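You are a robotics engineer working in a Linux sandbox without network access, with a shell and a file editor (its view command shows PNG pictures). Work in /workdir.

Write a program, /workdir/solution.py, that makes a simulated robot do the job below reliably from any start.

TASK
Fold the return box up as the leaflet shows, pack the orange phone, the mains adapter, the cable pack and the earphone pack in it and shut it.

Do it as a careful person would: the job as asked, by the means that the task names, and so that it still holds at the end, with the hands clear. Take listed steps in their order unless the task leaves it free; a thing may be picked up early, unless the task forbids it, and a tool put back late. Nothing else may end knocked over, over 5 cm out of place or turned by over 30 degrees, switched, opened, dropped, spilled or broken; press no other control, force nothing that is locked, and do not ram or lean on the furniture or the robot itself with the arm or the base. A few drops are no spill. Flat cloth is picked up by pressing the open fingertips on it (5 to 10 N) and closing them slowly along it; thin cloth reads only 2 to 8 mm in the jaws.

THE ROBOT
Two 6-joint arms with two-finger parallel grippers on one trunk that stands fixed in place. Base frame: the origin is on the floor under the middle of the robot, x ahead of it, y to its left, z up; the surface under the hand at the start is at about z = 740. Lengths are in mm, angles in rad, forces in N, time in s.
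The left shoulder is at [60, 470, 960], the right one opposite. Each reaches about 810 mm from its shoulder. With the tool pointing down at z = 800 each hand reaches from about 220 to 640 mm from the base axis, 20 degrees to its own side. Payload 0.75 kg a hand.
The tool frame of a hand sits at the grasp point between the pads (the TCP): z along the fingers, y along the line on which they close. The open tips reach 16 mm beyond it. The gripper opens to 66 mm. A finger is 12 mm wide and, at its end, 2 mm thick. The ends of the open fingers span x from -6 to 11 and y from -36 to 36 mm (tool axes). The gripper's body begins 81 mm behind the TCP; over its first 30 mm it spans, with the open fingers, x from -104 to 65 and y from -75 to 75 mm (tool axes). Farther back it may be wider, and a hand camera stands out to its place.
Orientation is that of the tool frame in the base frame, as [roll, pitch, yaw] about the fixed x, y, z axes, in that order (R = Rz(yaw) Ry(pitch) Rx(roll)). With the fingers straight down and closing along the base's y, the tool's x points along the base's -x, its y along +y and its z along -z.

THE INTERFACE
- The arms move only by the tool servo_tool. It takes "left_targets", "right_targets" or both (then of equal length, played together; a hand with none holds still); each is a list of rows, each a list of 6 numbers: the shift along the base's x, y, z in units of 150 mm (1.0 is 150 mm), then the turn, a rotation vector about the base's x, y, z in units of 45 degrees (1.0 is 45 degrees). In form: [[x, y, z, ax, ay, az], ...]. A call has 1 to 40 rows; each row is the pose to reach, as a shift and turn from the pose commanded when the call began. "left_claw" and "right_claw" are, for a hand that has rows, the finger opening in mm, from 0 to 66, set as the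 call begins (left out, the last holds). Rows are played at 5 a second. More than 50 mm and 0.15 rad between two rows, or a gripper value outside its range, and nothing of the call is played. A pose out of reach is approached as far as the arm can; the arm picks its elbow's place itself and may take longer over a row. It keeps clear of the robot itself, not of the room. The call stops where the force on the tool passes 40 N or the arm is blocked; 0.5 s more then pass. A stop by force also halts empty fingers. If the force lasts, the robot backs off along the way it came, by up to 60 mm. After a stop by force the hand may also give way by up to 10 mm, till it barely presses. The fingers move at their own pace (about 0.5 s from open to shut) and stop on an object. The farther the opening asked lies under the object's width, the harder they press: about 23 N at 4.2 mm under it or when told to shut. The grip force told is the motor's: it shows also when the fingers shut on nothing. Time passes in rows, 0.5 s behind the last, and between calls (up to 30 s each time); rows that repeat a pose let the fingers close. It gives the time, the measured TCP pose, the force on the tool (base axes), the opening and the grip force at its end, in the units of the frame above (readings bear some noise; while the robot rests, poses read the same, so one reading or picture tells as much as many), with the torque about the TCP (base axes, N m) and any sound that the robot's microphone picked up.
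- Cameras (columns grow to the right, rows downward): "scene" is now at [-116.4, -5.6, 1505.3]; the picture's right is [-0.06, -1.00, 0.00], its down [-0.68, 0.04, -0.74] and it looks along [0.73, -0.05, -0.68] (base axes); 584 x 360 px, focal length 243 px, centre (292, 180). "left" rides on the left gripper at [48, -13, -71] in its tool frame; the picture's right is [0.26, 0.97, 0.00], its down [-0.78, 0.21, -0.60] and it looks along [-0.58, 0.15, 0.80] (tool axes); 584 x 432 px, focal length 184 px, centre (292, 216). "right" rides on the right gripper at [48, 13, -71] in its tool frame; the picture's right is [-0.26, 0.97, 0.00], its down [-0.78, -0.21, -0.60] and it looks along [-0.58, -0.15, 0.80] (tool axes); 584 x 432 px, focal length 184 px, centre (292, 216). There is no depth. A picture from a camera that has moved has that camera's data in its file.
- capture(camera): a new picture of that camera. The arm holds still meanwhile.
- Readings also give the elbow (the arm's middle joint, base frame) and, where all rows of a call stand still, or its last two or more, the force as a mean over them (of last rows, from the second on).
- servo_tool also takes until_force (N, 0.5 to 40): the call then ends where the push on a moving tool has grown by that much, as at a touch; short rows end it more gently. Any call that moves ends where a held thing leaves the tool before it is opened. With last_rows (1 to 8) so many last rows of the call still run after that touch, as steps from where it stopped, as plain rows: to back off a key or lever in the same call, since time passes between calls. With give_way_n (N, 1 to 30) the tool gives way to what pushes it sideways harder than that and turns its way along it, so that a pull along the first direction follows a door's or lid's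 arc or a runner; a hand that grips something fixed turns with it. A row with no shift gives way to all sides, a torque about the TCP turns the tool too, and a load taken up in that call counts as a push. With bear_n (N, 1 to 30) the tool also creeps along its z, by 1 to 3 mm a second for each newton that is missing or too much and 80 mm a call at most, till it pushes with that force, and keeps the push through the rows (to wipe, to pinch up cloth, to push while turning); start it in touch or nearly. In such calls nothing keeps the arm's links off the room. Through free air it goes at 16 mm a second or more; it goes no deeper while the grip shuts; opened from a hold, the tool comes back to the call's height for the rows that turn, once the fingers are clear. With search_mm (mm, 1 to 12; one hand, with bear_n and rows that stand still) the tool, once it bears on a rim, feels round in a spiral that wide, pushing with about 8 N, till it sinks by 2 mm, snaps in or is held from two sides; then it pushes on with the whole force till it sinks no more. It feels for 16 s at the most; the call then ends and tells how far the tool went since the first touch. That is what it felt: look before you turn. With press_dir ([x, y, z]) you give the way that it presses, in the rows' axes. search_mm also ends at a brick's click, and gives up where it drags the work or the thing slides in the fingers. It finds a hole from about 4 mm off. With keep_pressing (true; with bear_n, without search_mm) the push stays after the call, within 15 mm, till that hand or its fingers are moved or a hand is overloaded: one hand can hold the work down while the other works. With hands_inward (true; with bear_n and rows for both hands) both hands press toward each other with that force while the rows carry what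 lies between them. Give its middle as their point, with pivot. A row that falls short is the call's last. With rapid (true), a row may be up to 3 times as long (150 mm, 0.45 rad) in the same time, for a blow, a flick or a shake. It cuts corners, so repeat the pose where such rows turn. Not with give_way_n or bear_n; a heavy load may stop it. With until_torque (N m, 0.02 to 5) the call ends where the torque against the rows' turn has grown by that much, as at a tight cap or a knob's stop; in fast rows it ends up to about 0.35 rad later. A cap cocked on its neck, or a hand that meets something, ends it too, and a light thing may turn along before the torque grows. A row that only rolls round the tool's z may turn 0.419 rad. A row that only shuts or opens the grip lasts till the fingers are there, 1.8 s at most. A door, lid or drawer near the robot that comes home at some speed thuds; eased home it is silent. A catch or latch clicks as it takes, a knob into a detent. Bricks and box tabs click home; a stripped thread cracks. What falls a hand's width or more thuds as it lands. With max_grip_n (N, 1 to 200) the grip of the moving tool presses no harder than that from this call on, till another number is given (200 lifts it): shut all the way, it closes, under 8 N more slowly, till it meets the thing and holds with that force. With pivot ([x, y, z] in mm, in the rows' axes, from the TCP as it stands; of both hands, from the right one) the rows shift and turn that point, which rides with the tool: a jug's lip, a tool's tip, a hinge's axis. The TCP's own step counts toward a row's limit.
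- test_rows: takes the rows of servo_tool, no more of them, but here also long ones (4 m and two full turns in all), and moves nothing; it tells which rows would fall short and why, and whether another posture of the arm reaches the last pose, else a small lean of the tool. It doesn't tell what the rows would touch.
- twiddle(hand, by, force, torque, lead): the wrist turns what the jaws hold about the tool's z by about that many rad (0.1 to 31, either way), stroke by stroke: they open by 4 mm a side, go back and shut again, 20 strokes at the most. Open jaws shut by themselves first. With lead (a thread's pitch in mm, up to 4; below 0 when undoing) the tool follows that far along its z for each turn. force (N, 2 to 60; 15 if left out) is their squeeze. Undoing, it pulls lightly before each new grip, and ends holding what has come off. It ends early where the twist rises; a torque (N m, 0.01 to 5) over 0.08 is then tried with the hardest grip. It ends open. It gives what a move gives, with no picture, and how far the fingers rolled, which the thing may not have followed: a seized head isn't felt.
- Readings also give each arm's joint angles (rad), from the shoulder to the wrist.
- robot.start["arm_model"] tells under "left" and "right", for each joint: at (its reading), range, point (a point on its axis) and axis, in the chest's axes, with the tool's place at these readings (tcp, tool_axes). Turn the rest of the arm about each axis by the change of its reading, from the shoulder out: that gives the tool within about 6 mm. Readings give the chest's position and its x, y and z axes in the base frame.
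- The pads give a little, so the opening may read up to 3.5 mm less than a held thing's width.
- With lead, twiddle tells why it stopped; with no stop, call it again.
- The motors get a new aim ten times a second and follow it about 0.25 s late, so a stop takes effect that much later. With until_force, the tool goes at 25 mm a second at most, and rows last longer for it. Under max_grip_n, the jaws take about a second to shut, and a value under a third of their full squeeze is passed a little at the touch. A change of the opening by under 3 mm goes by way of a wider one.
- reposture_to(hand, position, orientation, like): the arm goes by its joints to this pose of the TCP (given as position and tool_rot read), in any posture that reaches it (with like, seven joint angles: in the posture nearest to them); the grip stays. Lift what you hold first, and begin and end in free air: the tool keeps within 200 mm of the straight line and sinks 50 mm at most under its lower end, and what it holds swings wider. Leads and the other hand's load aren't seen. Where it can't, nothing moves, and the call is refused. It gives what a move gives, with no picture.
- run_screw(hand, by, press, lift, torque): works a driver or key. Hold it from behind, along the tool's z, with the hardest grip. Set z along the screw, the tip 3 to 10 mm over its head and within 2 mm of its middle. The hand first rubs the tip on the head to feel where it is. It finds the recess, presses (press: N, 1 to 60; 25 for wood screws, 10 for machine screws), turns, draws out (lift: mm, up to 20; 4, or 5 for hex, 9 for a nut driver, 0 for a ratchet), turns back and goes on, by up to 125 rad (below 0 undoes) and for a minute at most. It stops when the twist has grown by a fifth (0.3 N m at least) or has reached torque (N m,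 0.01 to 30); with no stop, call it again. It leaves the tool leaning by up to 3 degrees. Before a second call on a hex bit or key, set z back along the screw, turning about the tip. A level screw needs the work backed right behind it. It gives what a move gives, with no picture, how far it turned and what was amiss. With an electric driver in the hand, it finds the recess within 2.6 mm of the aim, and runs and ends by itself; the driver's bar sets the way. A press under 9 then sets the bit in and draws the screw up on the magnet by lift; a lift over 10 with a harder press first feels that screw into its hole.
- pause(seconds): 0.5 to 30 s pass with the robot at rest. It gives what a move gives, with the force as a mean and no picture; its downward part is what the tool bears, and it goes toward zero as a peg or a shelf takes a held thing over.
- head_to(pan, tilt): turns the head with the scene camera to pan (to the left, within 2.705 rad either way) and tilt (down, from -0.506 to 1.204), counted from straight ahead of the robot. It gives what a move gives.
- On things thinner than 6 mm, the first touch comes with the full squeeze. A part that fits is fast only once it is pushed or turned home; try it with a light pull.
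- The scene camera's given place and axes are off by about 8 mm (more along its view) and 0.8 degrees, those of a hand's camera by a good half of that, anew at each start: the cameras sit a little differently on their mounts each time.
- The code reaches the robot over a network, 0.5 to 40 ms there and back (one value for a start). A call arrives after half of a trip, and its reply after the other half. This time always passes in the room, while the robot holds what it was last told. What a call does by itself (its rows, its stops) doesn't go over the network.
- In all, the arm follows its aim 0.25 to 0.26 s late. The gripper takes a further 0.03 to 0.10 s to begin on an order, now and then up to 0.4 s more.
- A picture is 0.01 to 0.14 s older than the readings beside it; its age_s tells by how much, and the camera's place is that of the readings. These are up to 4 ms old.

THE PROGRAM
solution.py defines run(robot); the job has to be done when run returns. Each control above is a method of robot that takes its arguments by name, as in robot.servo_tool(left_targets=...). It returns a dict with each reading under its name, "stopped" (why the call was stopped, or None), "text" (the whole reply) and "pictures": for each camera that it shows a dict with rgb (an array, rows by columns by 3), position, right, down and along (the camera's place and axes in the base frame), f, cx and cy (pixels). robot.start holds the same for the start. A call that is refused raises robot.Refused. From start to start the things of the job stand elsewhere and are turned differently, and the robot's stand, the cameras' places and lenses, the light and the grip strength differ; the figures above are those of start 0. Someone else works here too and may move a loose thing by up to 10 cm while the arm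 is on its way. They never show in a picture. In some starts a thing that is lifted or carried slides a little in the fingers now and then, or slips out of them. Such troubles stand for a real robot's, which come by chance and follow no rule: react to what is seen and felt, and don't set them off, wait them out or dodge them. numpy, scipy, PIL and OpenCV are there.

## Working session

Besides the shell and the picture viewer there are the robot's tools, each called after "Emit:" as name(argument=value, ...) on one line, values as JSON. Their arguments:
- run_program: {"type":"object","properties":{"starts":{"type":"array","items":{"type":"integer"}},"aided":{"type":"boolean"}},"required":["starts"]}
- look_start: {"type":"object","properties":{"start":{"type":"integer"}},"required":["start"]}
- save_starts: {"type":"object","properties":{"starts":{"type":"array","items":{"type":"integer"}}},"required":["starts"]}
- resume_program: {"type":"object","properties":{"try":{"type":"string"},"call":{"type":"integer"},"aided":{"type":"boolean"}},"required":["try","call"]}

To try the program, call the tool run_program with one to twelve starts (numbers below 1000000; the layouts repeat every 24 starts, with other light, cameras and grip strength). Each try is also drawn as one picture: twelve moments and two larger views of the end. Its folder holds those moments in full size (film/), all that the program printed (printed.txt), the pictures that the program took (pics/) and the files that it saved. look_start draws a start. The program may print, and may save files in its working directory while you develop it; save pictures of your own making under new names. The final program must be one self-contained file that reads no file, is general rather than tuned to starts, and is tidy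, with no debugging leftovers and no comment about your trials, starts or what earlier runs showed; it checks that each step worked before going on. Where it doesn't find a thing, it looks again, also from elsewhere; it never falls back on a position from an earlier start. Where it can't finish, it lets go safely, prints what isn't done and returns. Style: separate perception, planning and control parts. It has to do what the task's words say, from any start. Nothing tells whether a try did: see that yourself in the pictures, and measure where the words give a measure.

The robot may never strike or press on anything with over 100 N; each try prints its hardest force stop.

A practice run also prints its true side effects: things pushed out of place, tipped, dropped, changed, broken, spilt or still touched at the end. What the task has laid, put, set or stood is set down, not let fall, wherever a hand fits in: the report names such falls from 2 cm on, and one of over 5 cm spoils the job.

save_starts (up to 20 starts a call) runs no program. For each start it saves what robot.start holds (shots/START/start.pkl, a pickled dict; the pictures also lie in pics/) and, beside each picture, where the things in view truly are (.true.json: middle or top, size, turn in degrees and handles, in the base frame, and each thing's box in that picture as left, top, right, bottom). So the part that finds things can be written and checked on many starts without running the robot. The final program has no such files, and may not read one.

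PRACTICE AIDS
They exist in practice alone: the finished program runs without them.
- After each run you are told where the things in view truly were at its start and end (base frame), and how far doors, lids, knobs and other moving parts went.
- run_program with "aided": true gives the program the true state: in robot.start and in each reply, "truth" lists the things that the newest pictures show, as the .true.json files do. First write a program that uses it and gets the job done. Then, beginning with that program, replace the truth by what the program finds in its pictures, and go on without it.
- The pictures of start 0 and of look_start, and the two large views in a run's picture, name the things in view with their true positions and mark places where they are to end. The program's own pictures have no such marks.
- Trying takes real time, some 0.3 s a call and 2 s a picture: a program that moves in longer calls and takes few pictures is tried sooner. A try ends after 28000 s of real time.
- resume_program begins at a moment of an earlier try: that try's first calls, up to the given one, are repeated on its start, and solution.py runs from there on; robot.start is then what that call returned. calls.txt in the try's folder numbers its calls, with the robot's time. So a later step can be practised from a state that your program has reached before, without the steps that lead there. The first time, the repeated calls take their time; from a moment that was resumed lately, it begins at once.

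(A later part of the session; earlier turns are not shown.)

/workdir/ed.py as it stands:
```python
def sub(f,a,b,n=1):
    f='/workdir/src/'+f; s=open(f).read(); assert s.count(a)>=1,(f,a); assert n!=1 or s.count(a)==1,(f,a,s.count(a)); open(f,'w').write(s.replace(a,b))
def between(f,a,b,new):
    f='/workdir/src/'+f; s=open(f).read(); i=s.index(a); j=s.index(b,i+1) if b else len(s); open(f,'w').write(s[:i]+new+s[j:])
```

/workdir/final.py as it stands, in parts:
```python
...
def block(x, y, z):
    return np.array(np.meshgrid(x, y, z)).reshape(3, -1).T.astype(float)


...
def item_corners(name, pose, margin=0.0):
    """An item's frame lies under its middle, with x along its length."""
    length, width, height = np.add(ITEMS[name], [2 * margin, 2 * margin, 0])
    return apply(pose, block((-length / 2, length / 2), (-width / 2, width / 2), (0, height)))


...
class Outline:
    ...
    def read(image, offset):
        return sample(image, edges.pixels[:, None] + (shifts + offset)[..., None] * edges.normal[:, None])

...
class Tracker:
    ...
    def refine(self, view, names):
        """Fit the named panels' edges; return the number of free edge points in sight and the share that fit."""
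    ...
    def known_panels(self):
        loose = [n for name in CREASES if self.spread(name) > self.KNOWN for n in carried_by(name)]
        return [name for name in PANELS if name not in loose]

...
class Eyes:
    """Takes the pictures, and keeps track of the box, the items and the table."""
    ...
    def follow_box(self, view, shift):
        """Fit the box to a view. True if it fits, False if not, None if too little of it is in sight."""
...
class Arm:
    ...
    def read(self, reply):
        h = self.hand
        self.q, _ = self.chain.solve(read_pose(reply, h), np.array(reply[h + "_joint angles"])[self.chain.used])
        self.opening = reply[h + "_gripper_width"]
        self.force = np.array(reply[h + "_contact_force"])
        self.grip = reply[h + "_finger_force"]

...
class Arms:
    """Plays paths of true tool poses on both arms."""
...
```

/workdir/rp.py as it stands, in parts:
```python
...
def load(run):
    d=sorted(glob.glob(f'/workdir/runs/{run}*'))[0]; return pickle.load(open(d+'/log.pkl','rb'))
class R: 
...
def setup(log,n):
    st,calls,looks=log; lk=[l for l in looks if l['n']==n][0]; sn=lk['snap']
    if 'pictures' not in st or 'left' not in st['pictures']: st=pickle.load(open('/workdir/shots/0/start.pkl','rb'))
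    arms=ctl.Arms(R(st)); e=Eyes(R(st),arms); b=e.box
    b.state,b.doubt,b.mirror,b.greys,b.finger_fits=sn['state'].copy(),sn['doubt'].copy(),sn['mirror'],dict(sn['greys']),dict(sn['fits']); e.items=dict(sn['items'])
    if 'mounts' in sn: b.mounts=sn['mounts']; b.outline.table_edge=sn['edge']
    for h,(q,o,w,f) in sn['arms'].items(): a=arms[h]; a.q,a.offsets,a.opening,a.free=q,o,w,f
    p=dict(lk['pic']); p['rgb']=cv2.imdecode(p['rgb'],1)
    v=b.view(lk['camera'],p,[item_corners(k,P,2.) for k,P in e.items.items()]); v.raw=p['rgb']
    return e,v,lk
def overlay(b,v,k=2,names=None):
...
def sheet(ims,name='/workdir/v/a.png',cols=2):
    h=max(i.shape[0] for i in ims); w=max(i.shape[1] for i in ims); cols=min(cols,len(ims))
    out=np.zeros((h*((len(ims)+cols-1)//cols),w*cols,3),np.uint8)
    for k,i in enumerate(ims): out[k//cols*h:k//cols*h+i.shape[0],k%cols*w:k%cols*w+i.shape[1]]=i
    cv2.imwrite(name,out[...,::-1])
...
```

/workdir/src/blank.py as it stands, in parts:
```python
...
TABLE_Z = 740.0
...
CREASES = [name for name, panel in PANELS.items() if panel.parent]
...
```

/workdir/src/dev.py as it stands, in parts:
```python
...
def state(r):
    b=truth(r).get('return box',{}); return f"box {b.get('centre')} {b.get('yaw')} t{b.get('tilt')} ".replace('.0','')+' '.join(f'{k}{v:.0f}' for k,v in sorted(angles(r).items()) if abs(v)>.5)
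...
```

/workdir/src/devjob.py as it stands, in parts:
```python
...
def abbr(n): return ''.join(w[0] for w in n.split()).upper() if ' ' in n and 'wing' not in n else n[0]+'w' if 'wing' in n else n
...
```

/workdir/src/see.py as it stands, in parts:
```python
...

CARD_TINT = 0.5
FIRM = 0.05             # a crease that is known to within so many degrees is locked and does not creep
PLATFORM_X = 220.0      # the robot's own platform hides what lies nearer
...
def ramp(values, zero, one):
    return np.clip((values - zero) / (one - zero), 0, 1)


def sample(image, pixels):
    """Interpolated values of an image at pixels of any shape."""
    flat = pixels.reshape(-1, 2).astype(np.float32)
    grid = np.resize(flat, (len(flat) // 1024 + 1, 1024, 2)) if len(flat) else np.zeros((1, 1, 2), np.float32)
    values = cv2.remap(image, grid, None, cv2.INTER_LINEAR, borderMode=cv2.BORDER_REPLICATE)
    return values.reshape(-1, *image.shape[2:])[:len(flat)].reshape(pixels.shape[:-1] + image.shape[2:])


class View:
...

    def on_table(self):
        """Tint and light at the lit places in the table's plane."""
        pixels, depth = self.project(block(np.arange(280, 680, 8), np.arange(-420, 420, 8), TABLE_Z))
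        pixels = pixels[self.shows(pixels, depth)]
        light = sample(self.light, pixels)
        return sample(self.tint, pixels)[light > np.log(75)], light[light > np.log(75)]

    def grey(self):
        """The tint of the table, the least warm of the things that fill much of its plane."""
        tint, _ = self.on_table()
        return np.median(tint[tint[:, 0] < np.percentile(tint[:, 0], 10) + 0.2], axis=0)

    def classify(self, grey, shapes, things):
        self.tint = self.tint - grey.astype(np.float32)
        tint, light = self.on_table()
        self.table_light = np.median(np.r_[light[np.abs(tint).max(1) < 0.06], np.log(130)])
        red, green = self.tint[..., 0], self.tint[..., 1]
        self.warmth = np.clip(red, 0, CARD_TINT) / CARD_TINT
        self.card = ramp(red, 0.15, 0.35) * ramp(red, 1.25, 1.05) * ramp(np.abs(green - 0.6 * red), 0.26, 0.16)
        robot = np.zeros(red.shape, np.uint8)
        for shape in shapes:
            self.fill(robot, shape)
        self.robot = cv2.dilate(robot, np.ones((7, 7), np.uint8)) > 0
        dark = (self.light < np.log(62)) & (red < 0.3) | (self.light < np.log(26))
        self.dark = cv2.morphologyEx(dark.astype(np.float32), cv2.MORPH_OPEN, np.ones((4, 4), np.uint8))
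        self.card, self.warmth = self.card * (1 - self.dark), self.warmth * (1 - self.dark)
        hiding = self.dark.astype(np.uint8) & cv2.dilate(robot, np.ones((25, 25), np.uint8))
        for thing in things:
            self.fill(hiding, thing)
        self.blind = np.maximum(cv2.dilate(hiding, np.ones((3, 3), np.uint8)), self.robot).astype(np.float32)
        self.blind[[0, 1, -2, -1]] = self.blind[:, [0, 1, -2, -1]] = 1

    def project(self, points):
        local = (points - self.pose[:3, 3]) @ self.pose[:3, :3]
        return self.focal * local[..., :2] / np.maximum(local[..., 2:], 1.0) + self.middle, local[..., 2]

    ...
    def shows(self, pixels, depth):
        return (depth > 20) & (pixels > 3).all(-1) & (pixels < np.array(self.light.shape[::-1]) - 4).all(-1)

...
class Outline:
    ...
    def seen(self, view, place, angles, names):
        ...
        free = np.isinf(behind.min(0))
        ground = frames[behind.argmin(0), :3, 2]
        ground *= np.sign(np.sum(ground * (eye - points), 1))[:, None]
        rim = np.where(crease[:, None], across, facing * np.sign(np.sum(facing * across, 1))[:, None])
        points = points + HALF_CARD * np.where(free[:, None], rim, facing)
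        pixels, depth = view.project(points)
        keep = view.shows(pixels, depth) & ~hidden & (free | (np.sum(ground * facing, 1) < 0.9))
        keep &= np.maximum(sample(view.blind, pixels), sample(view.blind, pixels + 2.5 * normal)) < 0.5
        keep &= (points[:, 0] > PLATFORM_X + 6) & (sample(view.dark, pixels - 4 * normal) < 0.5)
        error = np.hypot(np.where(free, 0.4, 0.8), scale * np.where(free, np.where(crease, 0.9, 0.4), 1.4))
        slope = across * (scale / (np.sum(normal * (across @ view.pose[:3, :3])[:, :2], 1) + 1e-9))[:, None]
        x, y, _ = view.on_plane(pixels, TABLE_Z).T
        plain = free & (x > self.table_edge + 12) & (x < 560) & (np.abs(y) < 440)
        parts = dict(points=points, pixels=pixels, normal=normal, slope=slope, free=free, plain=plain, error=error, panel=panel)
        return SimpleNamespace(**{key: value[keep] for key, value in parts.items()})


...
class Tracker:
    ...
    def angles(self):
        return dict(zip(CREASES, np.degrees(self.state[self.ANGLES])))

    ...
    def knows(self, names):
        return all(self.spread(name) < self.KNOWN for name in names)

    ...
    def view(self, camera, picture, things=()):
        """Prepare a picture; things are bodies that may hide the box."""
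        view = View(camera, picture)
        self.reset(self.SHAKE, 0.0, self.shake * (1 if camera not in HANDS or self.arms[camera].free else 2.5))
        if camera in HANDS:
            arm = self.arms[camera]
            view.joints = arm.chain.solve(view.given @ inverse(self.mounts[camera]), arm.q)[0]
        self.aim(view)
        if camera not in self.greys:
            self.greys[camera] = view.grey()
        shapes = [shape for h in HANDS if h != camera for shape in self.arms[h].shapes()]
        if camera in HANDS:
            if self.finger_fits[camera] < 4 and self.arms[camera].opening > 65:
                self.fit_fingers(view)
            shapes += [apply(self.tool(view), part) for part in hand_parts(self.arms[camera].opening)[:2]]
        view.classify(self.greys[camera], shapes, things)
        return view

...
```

View /workdir/v/a.png

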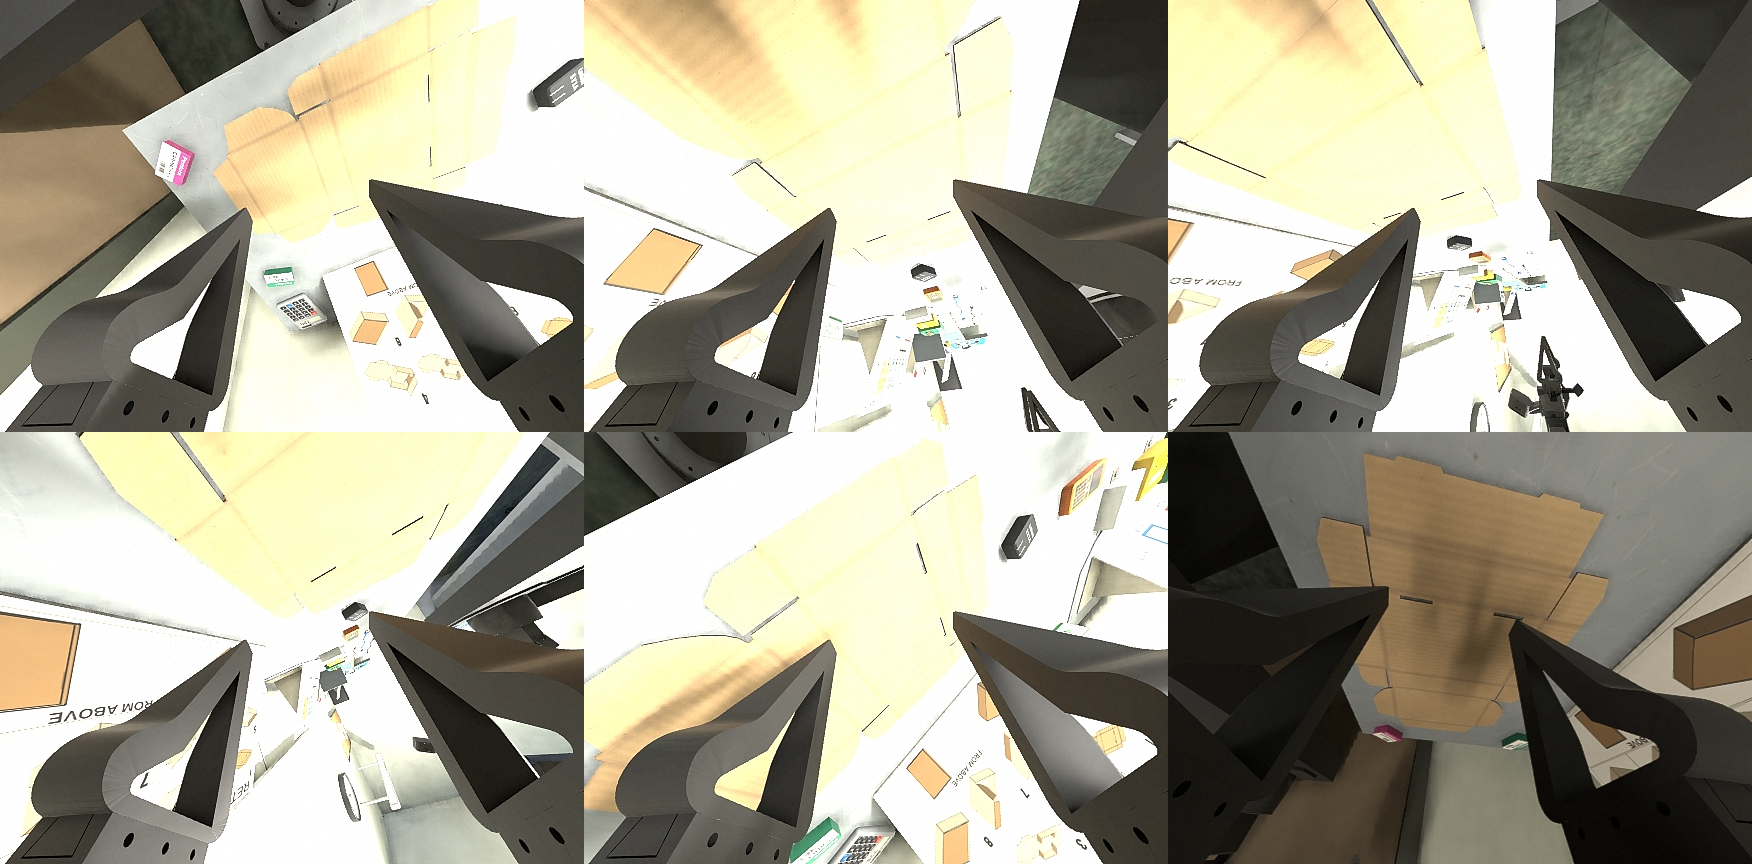

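```bash
cd /workdir && cat src/things.py && python - <<'E'
import cv2,glob,numpy as np,re
seen={}
for d in sorted(glob.glob('runs/*_start*'))+glob.glob('shots/*'):
    n=int(re.findall(r'\d+',d)[-1])
    if n in seen: continue
    fs=[glob.glob(d+f'/pics/000_{c}.png') for c in ('scene','left','right')]
    if not all(fs): continue
    if 'runs' in d and 'resum' in open(d+'/calls.txt').read(300): continue
    seen[n]=[cv2.imread(f[0]) for f in fs]
print(len(seen))
for k,c in enumerate(('scene','left','right')):
    v=sorted((int(np.percentile(i[k].mean(2),80)),round(float((i[k].max(2)>=250).mean()),2),n) for n,i in seen.items())
    print(c,v[:6],'...',v[len(v)//2],'...',v[-9:])
E
```

```text
from see import *

CELL = 4.0
LEAST_MARKED = {"orange phone": 0.18, "mains adapter": 0.5, "cable pack": 0.12, "earphone pack": 0.04}
GROUND = np.stack(np.meshgrid(np.arange(170, 820, CELL), np.arange(-620, 620, CELL), indexing="ij"), -1)


def from_above(view, image, height=TABLE_Z):
    """An image as it lies on the ground grid at this height; zero where the view does not reach."""
    pixels, depth = view.project(np.dstack([GROUND, np.full(GROUND.shape[:2], height)]))
    return sample(image.astype(np.float32), pixels) * view.shows(pixels, depth)


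def local_light(view, size):
    """How much lighter each pixel is than its surroundings, which are some times size (pixels) wide."""
    light = np.where(view.robot, view.table_light, view.light).astype(np.float32)
    small = cv2.resize(light, None, fx=min(5 / size, 1.0), fy=min(5 / size, 1.0), interpolation=cv2.INTER_AREA)
    around = cv2.medianBlur((small * 40).round().astype(np.uint8), 13).astype(np.float32) / 40
    return view.light - cv2.resize(around, light.shape[::-1])


def item_colours(view, name, size, on_table):
    """How much each pixel has the colour that marks this item, and how much any of its colours."""
    red, green, light = view.tint[..., 0], view.tint[..., 1], local_light(view, size)
    dark = ramp(light, -0.25, -0.55)
    white = ramp(light, 0.04, 0.18) * ramp(np.abs(red), 0.3, 0.2)
    black = dark if on_table else ramp(view.light - view.table_light, 0.0, -0.3)
    black = (black * ramp(np.abs(view.tint).max(2), 0.26, 0.16) * ~view.robot).astype(np.float32)
    print_wide = cv2.getStructuringElement(cv2.MORPH_ELLIPSE, (2 * int(min(size, 90) / 8) + 1,) * 2)
    mark, other = {
        "orange phone": (ramp(red, 0.55, 0.75) * ramp(green - 0.6 * red, 0.03, -0.05), dark),
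        "mains adapter": (cv2.morphologyEx(black, cv2.MORPH_CLOSE, print_wide), 0.0),
        "cable pack": (ramp(np.minimum(green - red / 2, green - red), 0.07, 0.2), white),
        "earphone pack": (ramp(np.minimum(red / 2 - green, -green), 0.07, 0.22), white),
    }[name]
    return (mark * ~view.robot).astype(np.float32), np.maximum(mark, other).astype(np.float32)


class ItemFit:
    """Fits an item's block to a picture, by the steps of colour round its outline and the colours on it."""

    def __init__(self, view, name, floor, distance):
        self.view, self.name, self.size, self.floor = view, name, np.array(ITEMS[name]), floor
        self.mark, self.body = item_colours(view, name, self.size[0] * view.focal / distance, floor == TABLE_Z)
        self.colours = np.dstack([view.light, 1.5 * view.tint]).astype(np.float32)
        self.clear = self.counted = (~view.robot).astype(np.float32)
        self.corners = np.array([(1, -1), (1, 1), (-1, 1), (-1, -1)]) * self.size[:2] / 2

    def rims(self, spots):
        """Pixels on the outline for each spot (x, y, yaw), and their outward normals."""
        cos, sin = np.cos(spots[:, 2:]), np.sin(spots[:, 2:])
        x, y = self.corners.T
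        first = np.stack([spots[:, :1] + cos * x - sin * y, spots[:, 1:2] + sin * x + cos * y], -1)
        second = np.roll(first, -1, 1)
        facing = np.sum((second - first)[..., ::-1] * [1, -1] * (self.view.pose[:2, 3] - first), -1) > 0
        height = self.floor + np.where(facing, 0.0, self.size[2])[..., None]
        a, b = (self.view.project(np.concatenate([p, height], -1))[0] for p in (first, second))
        normal = (b - a)[..., ::-1] * [-1, 1] / (np.linalg.norm(b - a, axis=-1, keepdims=True) + 1e-9)
        return a[:, :, None] + (b - a)[:, :, None] * np.linspace(0.14, 0.86, 7)[:, None], normal[:, :, None]

    def scores(self, spots, width):
        pixels, normal = self.rims(spots)
        inner, outer = pixels - width * normal, pixels + width * normal
        step = np.linalg.norm(sample(self.colours, inner) - sample(self.colours, outer), axis=-1)
        body = sample(self.body, inner - normal) - sample(self.body, outer + normal)
        seen = sample(self.clear, outer) * sample(self.clear, inner) * self.view.shows(pixels, np.inf)
        return np.mean(seen * (step / (step + 0.25) + 0.6 * body) + (1 - seen) * 0.25, axis=(1, 2))

    def best(self, centre, span):
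        """The best spot within span of centre, and its score."""
        scale = self.view.focal / self.view.project(np.r_[centre, self.floor])[1]
        step = max(span / 7, 3.0)
        shifts = np.arange(-span, span + 1, step)
        spots = block(centre[0] + shifts, centre[1] + shifts, np.arange(0, np.pi, 0.13))
        scores = self.scores(spots, max(1.0, 0.7 * step * scale))
        found = []
        for _ in range(3):
            spot, size = spots[scores.argmax()], np.array([step, step, 0.13])
            scores[np.abs(np.sin(spots[:, 2] - spot[2])) < 0.45] = -1
            for _ in range(5):
                size /= 2
                tries = spot + block(*[np.arange(-2, 3)] * 3) * size
                near = self.scores(tries, max(0.9, size[0] * scale))
                spot = tries[near.argmax()]
            found.append((near.max(), spot))
        return max(found, key=lambda pair: pair[0])

    def marked(self, spot):
        """The shares of the block's picture, and of a ring round it, that have the item's colour."""
        masks = np.zeros((3, *self.mark.shape), np.uint8)
        for mask, margin in zip(masks, (0, 5, 18)):
            self.view.fill(mask, item_corners(self.name, upright(*spot, self.floor), margin))
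        return [np.sum(self.mark * mask) / max(np.sum(self.counted * mask), 0.6 * mask.sum(), 1) for mask in (masks[0], masks[2] > masks[1])]


def find_item(view, name, allowed, pixels, floor, former=None):
    """The item's pose, if the view shows it in the allowed cells and pixels. In the box it has no rivals."""
    length, _, height = ITEMS[name]
    fit = ItemFit(view, name, floor, np.linalg.norm(np.r_[GROUND[allowed].mean(0), floor] - view.pose[:3, 3]))
    fit.mark *= pixels
    fit.counted = fit.clear * pixels
    view.raw = []  # dev
    marks = from_above(view, fit.mark, floor + height / 2)
    blobs = cv2.GaussianBlur(marks, (0, 0), 0.25 * length / CELL) - cv2.GaussianBlur(marks, (0, 0), 0.7 * length / CELL)
    blobs *= allowed
    searches, found = [], []
    while len(searches) < 5 and blobs.max() > 0.02:
        centre = GROUND[np.unravel_index(blobs.argmax(), blobs.shape)]
        blobs[np.linalg.norm(GROUND - centre, axis=2) < length] = 0
        searches.append((centre, max(21.0, 0.38 * length)))
    if former is not None and at_cells(allowed, former[:3, 3]):
        searches.append((former[:2, 3], 12.0))
    for centre, span in searches:
        score, spot = fit.best(centre, span)
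        inside, around = fit.marked(spot)
        view.raw.append((score, inside, around, spot))  # dev
        if inside > LEAST_MARKED[name] * (1.0 if floor == TABLE_Z else 0.6):
            stayed = former is not None and np.linalg.norm(spot[:2] - former[:2, 3]) < 9
            found.append((score - 0.8 * around + 0.18 * stayed, spot))
    view.note = [round(float(s), 2) for s, _ in found] or getattr(view, 'note', '')  # dev
    view.found = found  # dev
    score, spot = max(found, key=lambda pair: pair[0], default=(0.0, None))
    least = 0.62 if floor > TABLE_Z or view.camera in HANDS else 0.88 if name == "mains adapter" else 0.75
    return upright(*spot, floor) if score > least else None


def slid_by(view, name, pose):
    """How far a held item lies along its length from where it should be."""
    shifts = np.arange(-26.0, 26.5, 1.0)
    spots = np.c_[pose[:2, 3] + shifts[:, None] * pose[:2, 0], np.full(len(shifts), heading(pose[:3, 0]))]
    scores = ItemFit(view, name, pose[2, 3], np.linalg.norm(pose[:3, 3] - view.pose[:3, 3])).scores(spots, 2.5)
    return shifts[scores.argmax()] if scores.max() > max(0.45, scores[np.abs(shifts) < 5].max() + 0.1) else 0.0


def footprint(points, margin=0.0):
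    """The ground cells within margin of the points' convex outline."""
    mask = np.zeros(GROUND.shape[:2], np.uint8)
    cells = (np.asarray(points)[:, :2] - GROUND[0, 0])[:, ::-1] / CELL
    cv2.fillConvexPoly(mask, cv2.convexHull((cells * 8).round().astype(np.int32)), 1, shift=3)
    return clearance(mask == 0) <= margin if margin else mask > 0


def clearance(free):
    """For each ground cell, the distance to the nearest one that is not free."""
    return cv2.distanceTransform(free.astype(np.uint8), cv2.DIST_L2, 5) * CELL


def at_cells(grid, points):
    return sample(grid.astype(np.float32), (np.asarray(points)[..., :2] - GROUND[0, 0])[..., ::-1] / CELL)


def box_footprint(places, angles, margin):
    """The ground cells within margin of the box at any of these places."""
    covered = np.any([footprint(box_corners(place, angles, name)) for place in places for name in PANELS], 0)
    return clearance(~covered) <= margin


class Table:
    """What a scene view shows of the table round the box: its top, its bare parts and its front edge."""

    def __init__(self, view, beside, former=None):
        light = cv2.GaussianBlur(view.light, (0, 0), 0.8)
        rough = np.hypot(cv2.Sobel(light, cv2.CV_32F, 1, 0), cv2.Sobel(light, cv2.CV_32F, 0, 1)) / 8
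        tint = np.abs(cv2.GaussianBlur(view.tint, (0, 0), 1.2)).max(2)
        plain = (rough < 0.025) & (tint < 0.06) & (np.abs(light - view.table_light + 0.16) < 0.38) & ~view.robot
        plain = (from_above(view, plain) > 0.5) & (GROUND[..., 0] > PLATFORM_X)
        plain = cv2.morphologyEx(plain.astype(np.uint8), cv2.MORPH_OPEN, np.ones((3, 3), np.uint8))
        _, labels = cv2.connectedComponents(plain, connectivity=4)
        joined = np.isin(labels, np.flatnonzero(np.bincount(labels[beside & (plain > 0)], minlength=1) > 25))
        if former:
            self.edge, self.top = former.edge, former.top
        else:
            self.edge, right = self.front_edge(view, joined), np.percentile(GROUND[joined][:, 1], 0.3) - 4
            self.top = (GROUND[..., 0] > self.edge) & (GROUND[..., 1] > right) & (GROUND[..., 1] < 540)
        self.bare = self.top & (plain > 0) & (joined | (GROUND[..., 0] < 540))

    @staticmethod
    def front_edge(view, bare):
        lit = from_above(view, view.light - view.table_light + 0.45) > 0
        top = (lit & (clearance(~bare) < 16) & (from_above(view, view.card) < 0.2))[:40, np.abs(GROUND[0, :, 1]) < 380]
        firsts = GROUND[top.argmax(0)[top.any(0)], 0, 0]
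        common = firsts[(np.abs(firsts[:, None] - firsts) <= CELL).sum(1).argmax()]
        return float(firsts[np.abs(firsts - common) <= CELL].mean() - CELL / 2)
84
scene [(116, 0.0, 142), (122, 0.0, 138), (125, 0.0, 234), (126, 0.0, 120), (127, 0.01, 133), (128, 0.0, 9)] ... (153, 0.01, 100) ... [(176, 0.01, 148), (177, 0.01, 154), (182, 0.03, 139), (188, 0.02, 2), (189, 0.02, 5), (189, 0.02, 19), (196, 0.05, 16), (200, 0.05, 11), (206, 0.06, 153)]
left [(110, 0.0, 14), (113, 0.0, 97), (116, 0.0, 9), (122, 0.0, 127), (129, 0.0, 222), (130, 0.0, 133)] ... (153, 0.0, 140) ... [(183, 0.05, 139), (183, 0.06, 7), (185, 0.0, 5), (186, 0.01, 11), (186, 0.03, 10), (192, 0.03, 148), (202, 0.04, 134), (208, 0.13, 112), (220, 0.1, 147)]
right [(100, 0.0, 217), (105, 0.0, 111), (106, 0.0, 133), (106, 0.0, 152), (108, 0.0, 129), (114, 0.0, 123)] ... (134, 0.0, 23) ... [(157, 0.0, 140), (160, 0.0, 134), (163, 0.0, 16), (163, 0.01, 11), (164, 0.01, 6), (172, 0.01, 3), (172, 0.03, 112), (178, 0.1, 139), (249, 0.39, 161)]
```

```bash
cd /workdir && cp -r src src_090 && python - <<'E'
from ed import *
between('see.py','    def on_table(self):','        red, green = self.tint[..., 0], self.tint[..., 1]\n        self.warmth','''    def on_table(self):
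        """Tint and light at the lit places in the table's plane."""
        pixels, depth = self.project(block(np.arange(280, 680, 8), np.arange(-420, 420, 8), TABLE_Z))
        pixels = pixels[self.shows(pixels, depth)]
        light = sample(self.light, pixels)
        lit = light > min(np.log(75), np.percentile(light, 80) - 0.5) if len(light) else []
        return sample(self.tint, pixels)[lit], light[lit]

    def balance(self):
        """The camera's cast and gain, from the table: the least warm of the things that fill much of its plane."""
        tint, light = self.on_table()
        table = tint[:, 0] < np.percentile(tint[:, 0], 10) + 0.2
        unclipped = table & (light < np.log(WHITE - 25))
        level = np.median(light[table])
        return np.median(tint[unclipped if unclipped.sum() > 30 else table], axis=0), np.clip(level, *np.log(USUAL_LIGHT)) - level

    def correct(self, grey, gain):
        """Take out cast and gain. Where red or green is clipped and blue is not, they are restored to the card's."""
        clipped = ramp(self.rgb, WHITE - 13, WHITE - 4)
        red, green = np.moveaxis((self.tint - grey) * (1 - clipped[..., 2:]), 2, 0)
        green = green + clipped[..., 1] * np.maximum(CARD_GREEN * ramp(green, 0.02, 0.14) - green, 0)
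        red = red + clipped[..., 0] * np.maximum(np.clip(green, 0, CARD_GREEN) / 0.6 - red, 0)
        self.tint = np.dstack([red, green]).astype(np.float32)
        restored = np.log(self.rgb[..., 2] * (1 + np.exp(self.tint + grey).sum(2)) / 3)
        self.light = (np.maximum(self.light, restored) + gain).astype(np.float32)
        self.glare = clipped[..., 2]

    def classify(self, shapes, things):
        tint, light = self.on_table()
        self.table_light = np.median(np.r_[light[np.abs(tint).max(1) < 0.06], np.log(130)])
''')
sub('see.py','CARD_TINT = 0.5\n','CARD_TINT, CARD_GREEN = 0.5, 0.38\nWHITE = 261.0           # the value of a clipped channel\nUSUAL_LIGHT = (115, 190)\n')
sub('see.py','self.greys[camera] = view.grey()','self.greys[camera] = view.balance()')
sub('see.py','        view.classify(self.greys[camera], shapes, things)','        view.correct(*self.greys[camera])\n        view.classify(shapes, things)')
sub('see.py','(sample(view.dark, pixels - 4 * normal) < 0.5)','(sample(np.maximum(view.dark, view.glare), pixels - 4 * normal) < 0.5)')
E
grep -n "def between" -A8 ed.py; sed -n 28,85p src/see.py
cat > tg.py <<'E'
"""tg.py RUN gain...: replay all looks with a gain on the pictures"""
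from rp import *
def prep(log,lk,gain,greys):
    st,calls,looks=log; sn=lk['snap']
    arms=ctl.Arms(R(st)); e=Eyes(R(st),arms); b=e.box
    b.state,b.doubt,b.mirror,b.finger_fits=sn['state'].copy(),sn['doubt'].copy(),sn['mirror'],dict(sn['fits']); e.items=dict(sn['items']); b.greys=greys
    b.mounts=sn['mounts']; b.outline.table_edge=sn['edge']
    for h,(q,o,w,f) in sn['arms'].items(): a=arms[h]; a.q,a.offsets,a.opening,a.free=q,o,w,f
    p=dict(lk['pic']); p['rgb']=np.clip(cv2.imdecode(p['rgb'],1)*np.array(gain),0,255).round().astype(np.uint8)
    v=b.view(lk['camera'],p,[item_corners(k,P,2.) for k,P in e.items.items()]); v.raw=p['rgb']
    return e,v
if __name__=='__main__':
  log=load(sys.argv[1])
  for g in map(float,sys.argv[2:]):
    greys={}; bad=[]; sh=[]; errs=[]
    for lk in log[2]:
        e,v=prep(log,lk,g,greys); b=e.box
        if 'after' not in lk: continue
        r=e.follow_box(v,lk.get('shift',3.)); T=lk['true']; sh.append(b.fit.share)
        wrong=[f'{abbr(n)}{T.angles[n]:.0f}:{a:.0f}' for n,a in b.angles.items() if n in T.seen and b.knows([n]) and abs(a-T.angles[n])>7]
        unk=[abbr(n)+'?' for k,n in enumerate(CREASES) if not b.knows([n]) and abs(lk['after'][39+k]-lk['snap']['state'][39+k])>1e-6]
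        errs.append(np.linalg.norm(b.state[36:38]-lk['after'][36:38]))
        if r is not True or wrong or unk: bad.append(f"{lk['n']}{lk['camera'][0]}:{r if r is not True else ''}"+','.join(wrong+unk))
    print(g,'levels',{k[0]:(v[0].round(2).tolist(),round(float(v[1]),2)) for k,v in greys.items()},'share',np.mean(sh).round(2),'shift',np.mean(errs).round(1),np.max(errs).round(1),len(sh),*bad)
E
python tg.py 090_start161 1; python tg.py 090_start149 1 0.55 1.9
```

```text
3:def between(f,a,b,new):
4-    f='/workdir/src/'+f; s=open(f).read(); i=s.index(a); j=s.index(b,i+1) if b else len(s); open(f,'w').write(s[:i]+new+s[j:])

class View:
    """One picture, with maps of its light, its tint against the table's, the card in it and what hides things."""

    def __init__(self, camera, picture):
        self.camera, self.focal = camera, picture["f"]
        self.middle = np.array([picture["cx"], picture["cy"]]) - 0.5
        self.given = self.pose = camera_frame(picture)
        self.rgb = cv2.GaussianBlur(picture["rgb"].astype(np.float32), (0, 0), 0.7) + 6
        self.light = np.log(self.rgb.mean(2))
        self.tint = np.log(self.rgb[..., :2] / self.rgb[..., 2:])

    def on_table(self):
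        """Tint and light at the lit places in the table's plane."""
        pixels, depth = self.project(block(np.arange(280, 680, 8), np.arange(-420, 420, 8), TABLE_Z))
        pixels = pixels[self.shows(pixels, depth)]
        light = sample(self.light, pixels)
        lit = light > min(np.log(75), np.percentile(light, 80) - 0.5) if len(light) else []
        return sample(self.tint, pixels)[lit], light[lit]

    def balance(self):
        """The camera's cast and gain, from the table: the least warm of the things that fill much of its plane."""
        tint, light = self.on_table()
        table = tint[:, 0] < np.percentile(tint[:, 0], 10) + 0.2
        unclipped = table & (light < np.log(WHITE - 25))
        level = np.median(light[table])
        return np.median(tint[unclipped if unclipped.sum() > 30 else table], axis=0), np.clip(level, *np.log(USUAL_LIGHT)) - level

    def correct(self, grey, gain):
        """Take out cast and gain. Where red or green is clipped and blue is not, they are restored to the card's."""
        clipped = ramp(self.rgb, WHITE - 13, WHITE - 4)
        red, green = np.moveaxis((self.tint - grey) * (1 - clipped[..., 2:]), 2, 0)
        green = green + clipped[..., 1] * np.maximum(CARD_GREEN * ramp(green, 0.02, 0.14) - green, 0)
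        red = red + clipped[..., 0] * np.maximum(np.clip(green, 0, CARD_GREEN) / 0.6 - red, 0)
        self.tint = np.dstack([red, green]).astype(np.float32)
        restored = np.log(self.rgb[..., 2] * (1 + np.exp(self.tint + grey).sum(2)) / 3)
        self.light = (np.maximum(self.light, restored) + gain).astype(np.float32)
        self.glare = clipped[..., 2]

    def classify(self, shapes, things):
        tint, light = self.on_table()
        self.table_light = np.median(np.r_[light[np.abs(tint).max(1) < 0.06], np.log(130)])
        red, green = self.tint[..., 0], self.tint[..., 1]
        self.warmth = np.clip(red, 0, CARD_TINT) / CARD_TINT
        self.card = ramp(red, 0.15, 0.35) * ramp(red, 1.25, 1.05) * ramp(np.abs(green - 0.6 * red), 0.26, 0.16)
        robot = np.zeros(red.shape, np.uint8)
        for shape in shapes:
            self.fill(robot, shape)
        self.robot = cv2.dilate(robot, np.ones((7, 7), np.uint8)) > 0
        dark = (self.light < np.log(62)) & (red < 0.3) | (self.light < np.log(26))
        self.dark = cv2.morphologyEx(dark.astype(np.float32), cv2.MORPH_OPEN, np.ones((4, 4), np.uint8))
        self.card, self.warmth = self.card * (1 - self.dark), self.warmth * (1 - self.dark)
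        hiding = self.dark.astype(np.uint8) & cv2.dilate(robot, np.ones((25, 25), np.uint8))
        for thing in things:
            self.fill(hiding, thing)
        self.blind = np.maximum(cv2.dilate(hiding, np.ones((3, 3), np.uint8)), self.robot).astype(np.float32)
        self.blind[[0, 1, -2, -1]] = self.blind[:, [0, 1, -2, -1]] = 1

1.0 levels {'s': ([-0.009999999776482582, 0.029999999329447746], 0.0), 'l': ([0.05999999865889549, 0.05999999865889549], 0.0), 'r': ([0.10000000149011612, 0.07999999821186066], -0.31)} share 0.88 shift 3.6 26.7 30 16r:False 185r:False
1.0 levels {'s': ([0.029999999329447746, 0.05000000074505806], 0.0), 'l': ([0.019999999552965164, 0.05999999865889549], 0.0), 'r': ([0.03999999910593033, 0.07000000029802322], 0.0)} share 0.89 shift 0.0 0.0 91 626r:None 628r:None 643r:None 645r:None 702s:flap65:73 723l:NBE90:81 731l:NBE90:82 748s:NBE89:81 751l:NBE89:81 754s:NBE89:79,FBE89:82
0.55 levels {'s': ([0.029999999329447746, 0.05000000074505806], 0.24), 'l': ([0.019999999552965164, 0.05999999865889549], 0.35), 'r': ([0.03999999910593033, 0.07000000029802322], 0.26)} share 0.9 shift 0.2 2.3 91 626r:None 628r:None 643r:None 645r:None 702s:flap65:73 723l:NBE90:81 731l:NBE90:82 748s:NBE89:81 751l:NBE89:81 754s:NBE89:80
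1.9 levels {'s': ([0.03999999910593033, 0.05999999865889549], -0.32), 'l': ([0.03999999910593033, 0.09000000357627869], -0.29), 'r': ([0.05999999865889549, 0.09000000357627869], -0.32)} share 0.85 shift 1.3 7.1 91 20r:False 115r:False 133r:NoneFS? 296l:NoneWT? 313l:NoneWT? 406s:FW89:97 489r:fw? 534r:flap8:1 626r:None 628r:None 643r:None 645r:None 702s:flap65:73,NBE89:82 723l:NBE90:82 731l:NBE90:82 751l:NBE89:81
```

```bash
cd /workdir && python - <<'E'
from ed import *
s=open('rp.py').read()
s=s.replace("    p=dict(lk['pic']); p['rgb']=cv2.imdecode(p['rgb'],1)\n","    b.greys={k:(g if isinstance(g,tuple) else (g,0.)) for k,g in b.greys.items()}\n    p=dict(lk['pic']); p['rgb']=cv2.imdecode(p['rgb'],1)\n")
open('rp.py','w').write(s)
E
python - <<'E'
import sys; sys.argv=['x']
sys.path.insert(0,'/workdir')
from tg import *
log=load('090_start161'); greys={}; ims=[]
for lk in log[2]:
    if lk['n'] in (16,18,24,185):
        e,v=prep(log,lk,1.0,greys); r=e.follow_box(v,3.); print(lk['n'],r,e.box.fit.count,e.box.fit.share)
        if not r: e.box.refine(v,e.box.known_panels())
        v.raw=np.dstack([v.card*190,v.warmth*190,v.glare*100]); ims.append(overlay(e.box,v,1.4))
sheet(ims)
im=cv2.imread('runs/090_start161/pics/000_right.png').astype(float)[90:110,150:200].reshape(-1,3).mean(0); print(im,np.log(im[2]/im[0]),np.log(im[1]/im[0]))
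E
```

```text
16 False 32 0.375
18 True 73 0.8356164383561644
24 True 110 0.8636363636363636
185 False 27 0.5185185185185185
[135.9  149.95 154.62] 0.1290482687092918 0.0984253555683206
```

View /workdir/v/a.png

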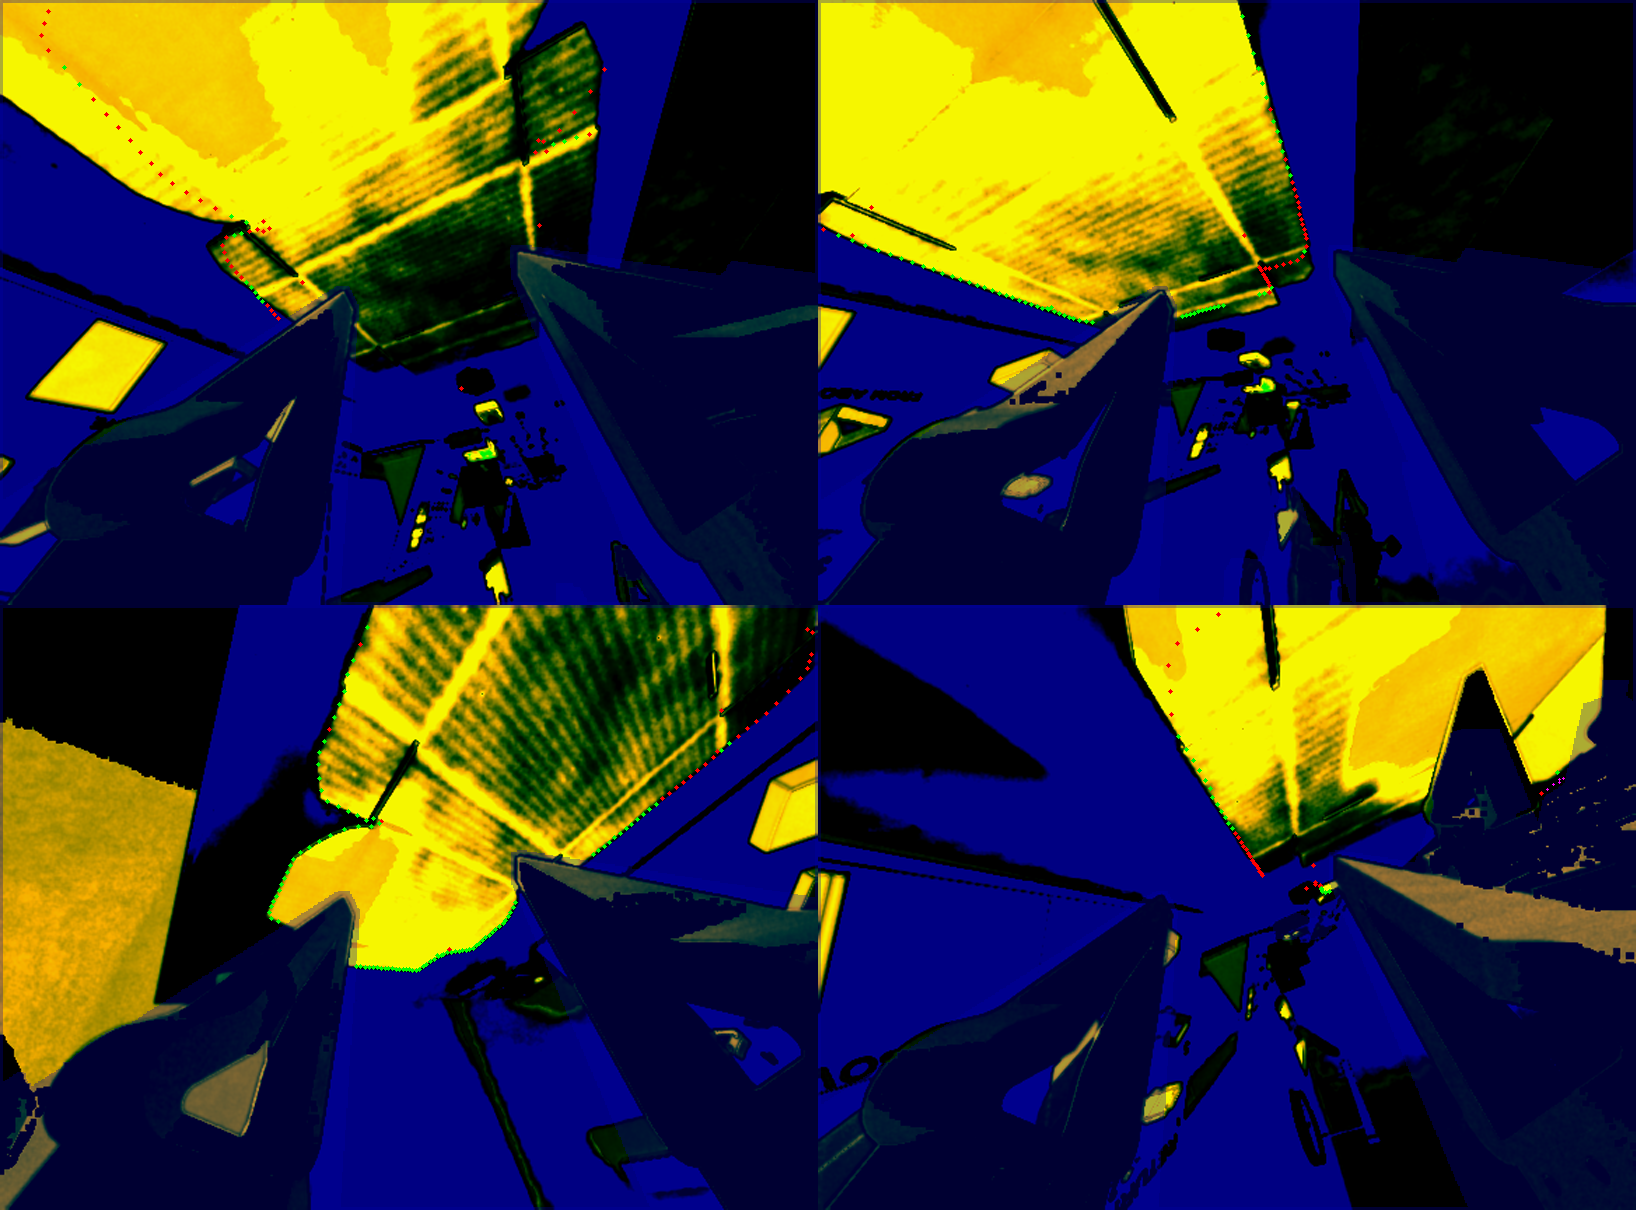

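```bash
cd /workdir && python - <<'E'
from ed import *
sub('see.py','ramp(green, 0.02, 0.14)','ramp(green, -0.015, 0.065)')
sub('see.py','self.glare = clipped[..., 2]','self.glare = (clipped[..., 1] * (red < 0.25)).astype(np.float32)')
E
python - <<'E'
import sys; sys.argv=['x']
sys.path.insert(0,'/workdir')
from tg import *
log=load('090_start161'); greys={}; ims=[]
for lk in log[2]:
    if lk['n'] in (16,18,24,185):
        e,v=prep(log,lk,1.0,greys); r=e.follow_box(v,3.); print(lk['n'],r,e.box.fit.count,e.box.fit.share)
        if not r: e.box.refine(v,e.box.known_panels())
        v.raw=np.dstack([v.card*190,v.warmth*190,v.glare*100]); ims.append(overlay(e.box,v,1.4))
sheet(ims)
E
sed -i 's/v\[0\].round(2).tolist()/v[0].astype(float).round(2).tolist()/' tg.py; python tg.py 090_start149 1.9;  python tg.py 090_start153 1 1.5 | cut -c1-600
```

```text
16 False 42 0.5
18 True 91 0.945054945054945
24 True 115 0.9478260869565217
185 True 29 0.7586206896551724
1.9 levels {'s': ([0.04, 0.06], -0.32), 'l': ([0.04, 0.09], -0.29), 'r': ([0.06, 0.09], -0.32)} share 0.88 shift 0.9 4.4 91 133r:NoneFS? 296l:NoneWT? 406s:FW89:99 626r:None 628r:None 643r:None 645r:None 702s:flap65:73 723l:NBE90:82 731l:NBE90:82 751l:NBE89:81 754s:NBE89:81,FBE89:82
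1.0 levels {'s': ([-0.07, -0.02], 0.0), 'l': ([0.0, 0.02], 0.04), 'r': ([-0.02, -0.0], 0.0)} share 0.92 shift 0.1 3.6 54 44l:None 46l:None 429r:WT37:45 431r:FW46:54,WT30:42,FBE91:82 466s:NBE89:81,FBE91:79 479r:FW34:69,WT56:43,FBE91:79 513s:NBE88:79,FBE91:80,IW? 525r:FW35:81,WT56:44,IW6:27,NBE88:77,FBE91:77 538s:NBE88:76,FBE90:76
1.5 levels {'s': ([-0.07, -0.02], -0.23), 'l': ([0.0, 0.02], 0.0), 'r': ([-0.02, -0.0], -0.1)} share 0.92 shift 0.6 6.2 54 44l:None 46l:None 429r:WT37:47 431r:FW46:54,WT30:42,FBE91:82 466s:FBE91:79 479r:FW34:65,WT56:45,FBE91:82 513s:NBE88:79,FBE91:76 525r:FW35:79,WT56:44,IW6:27,NFE88:80,NBE88:78,FFE92:85,FBE91:78 538s:NBE88:77,FBE90:75
```

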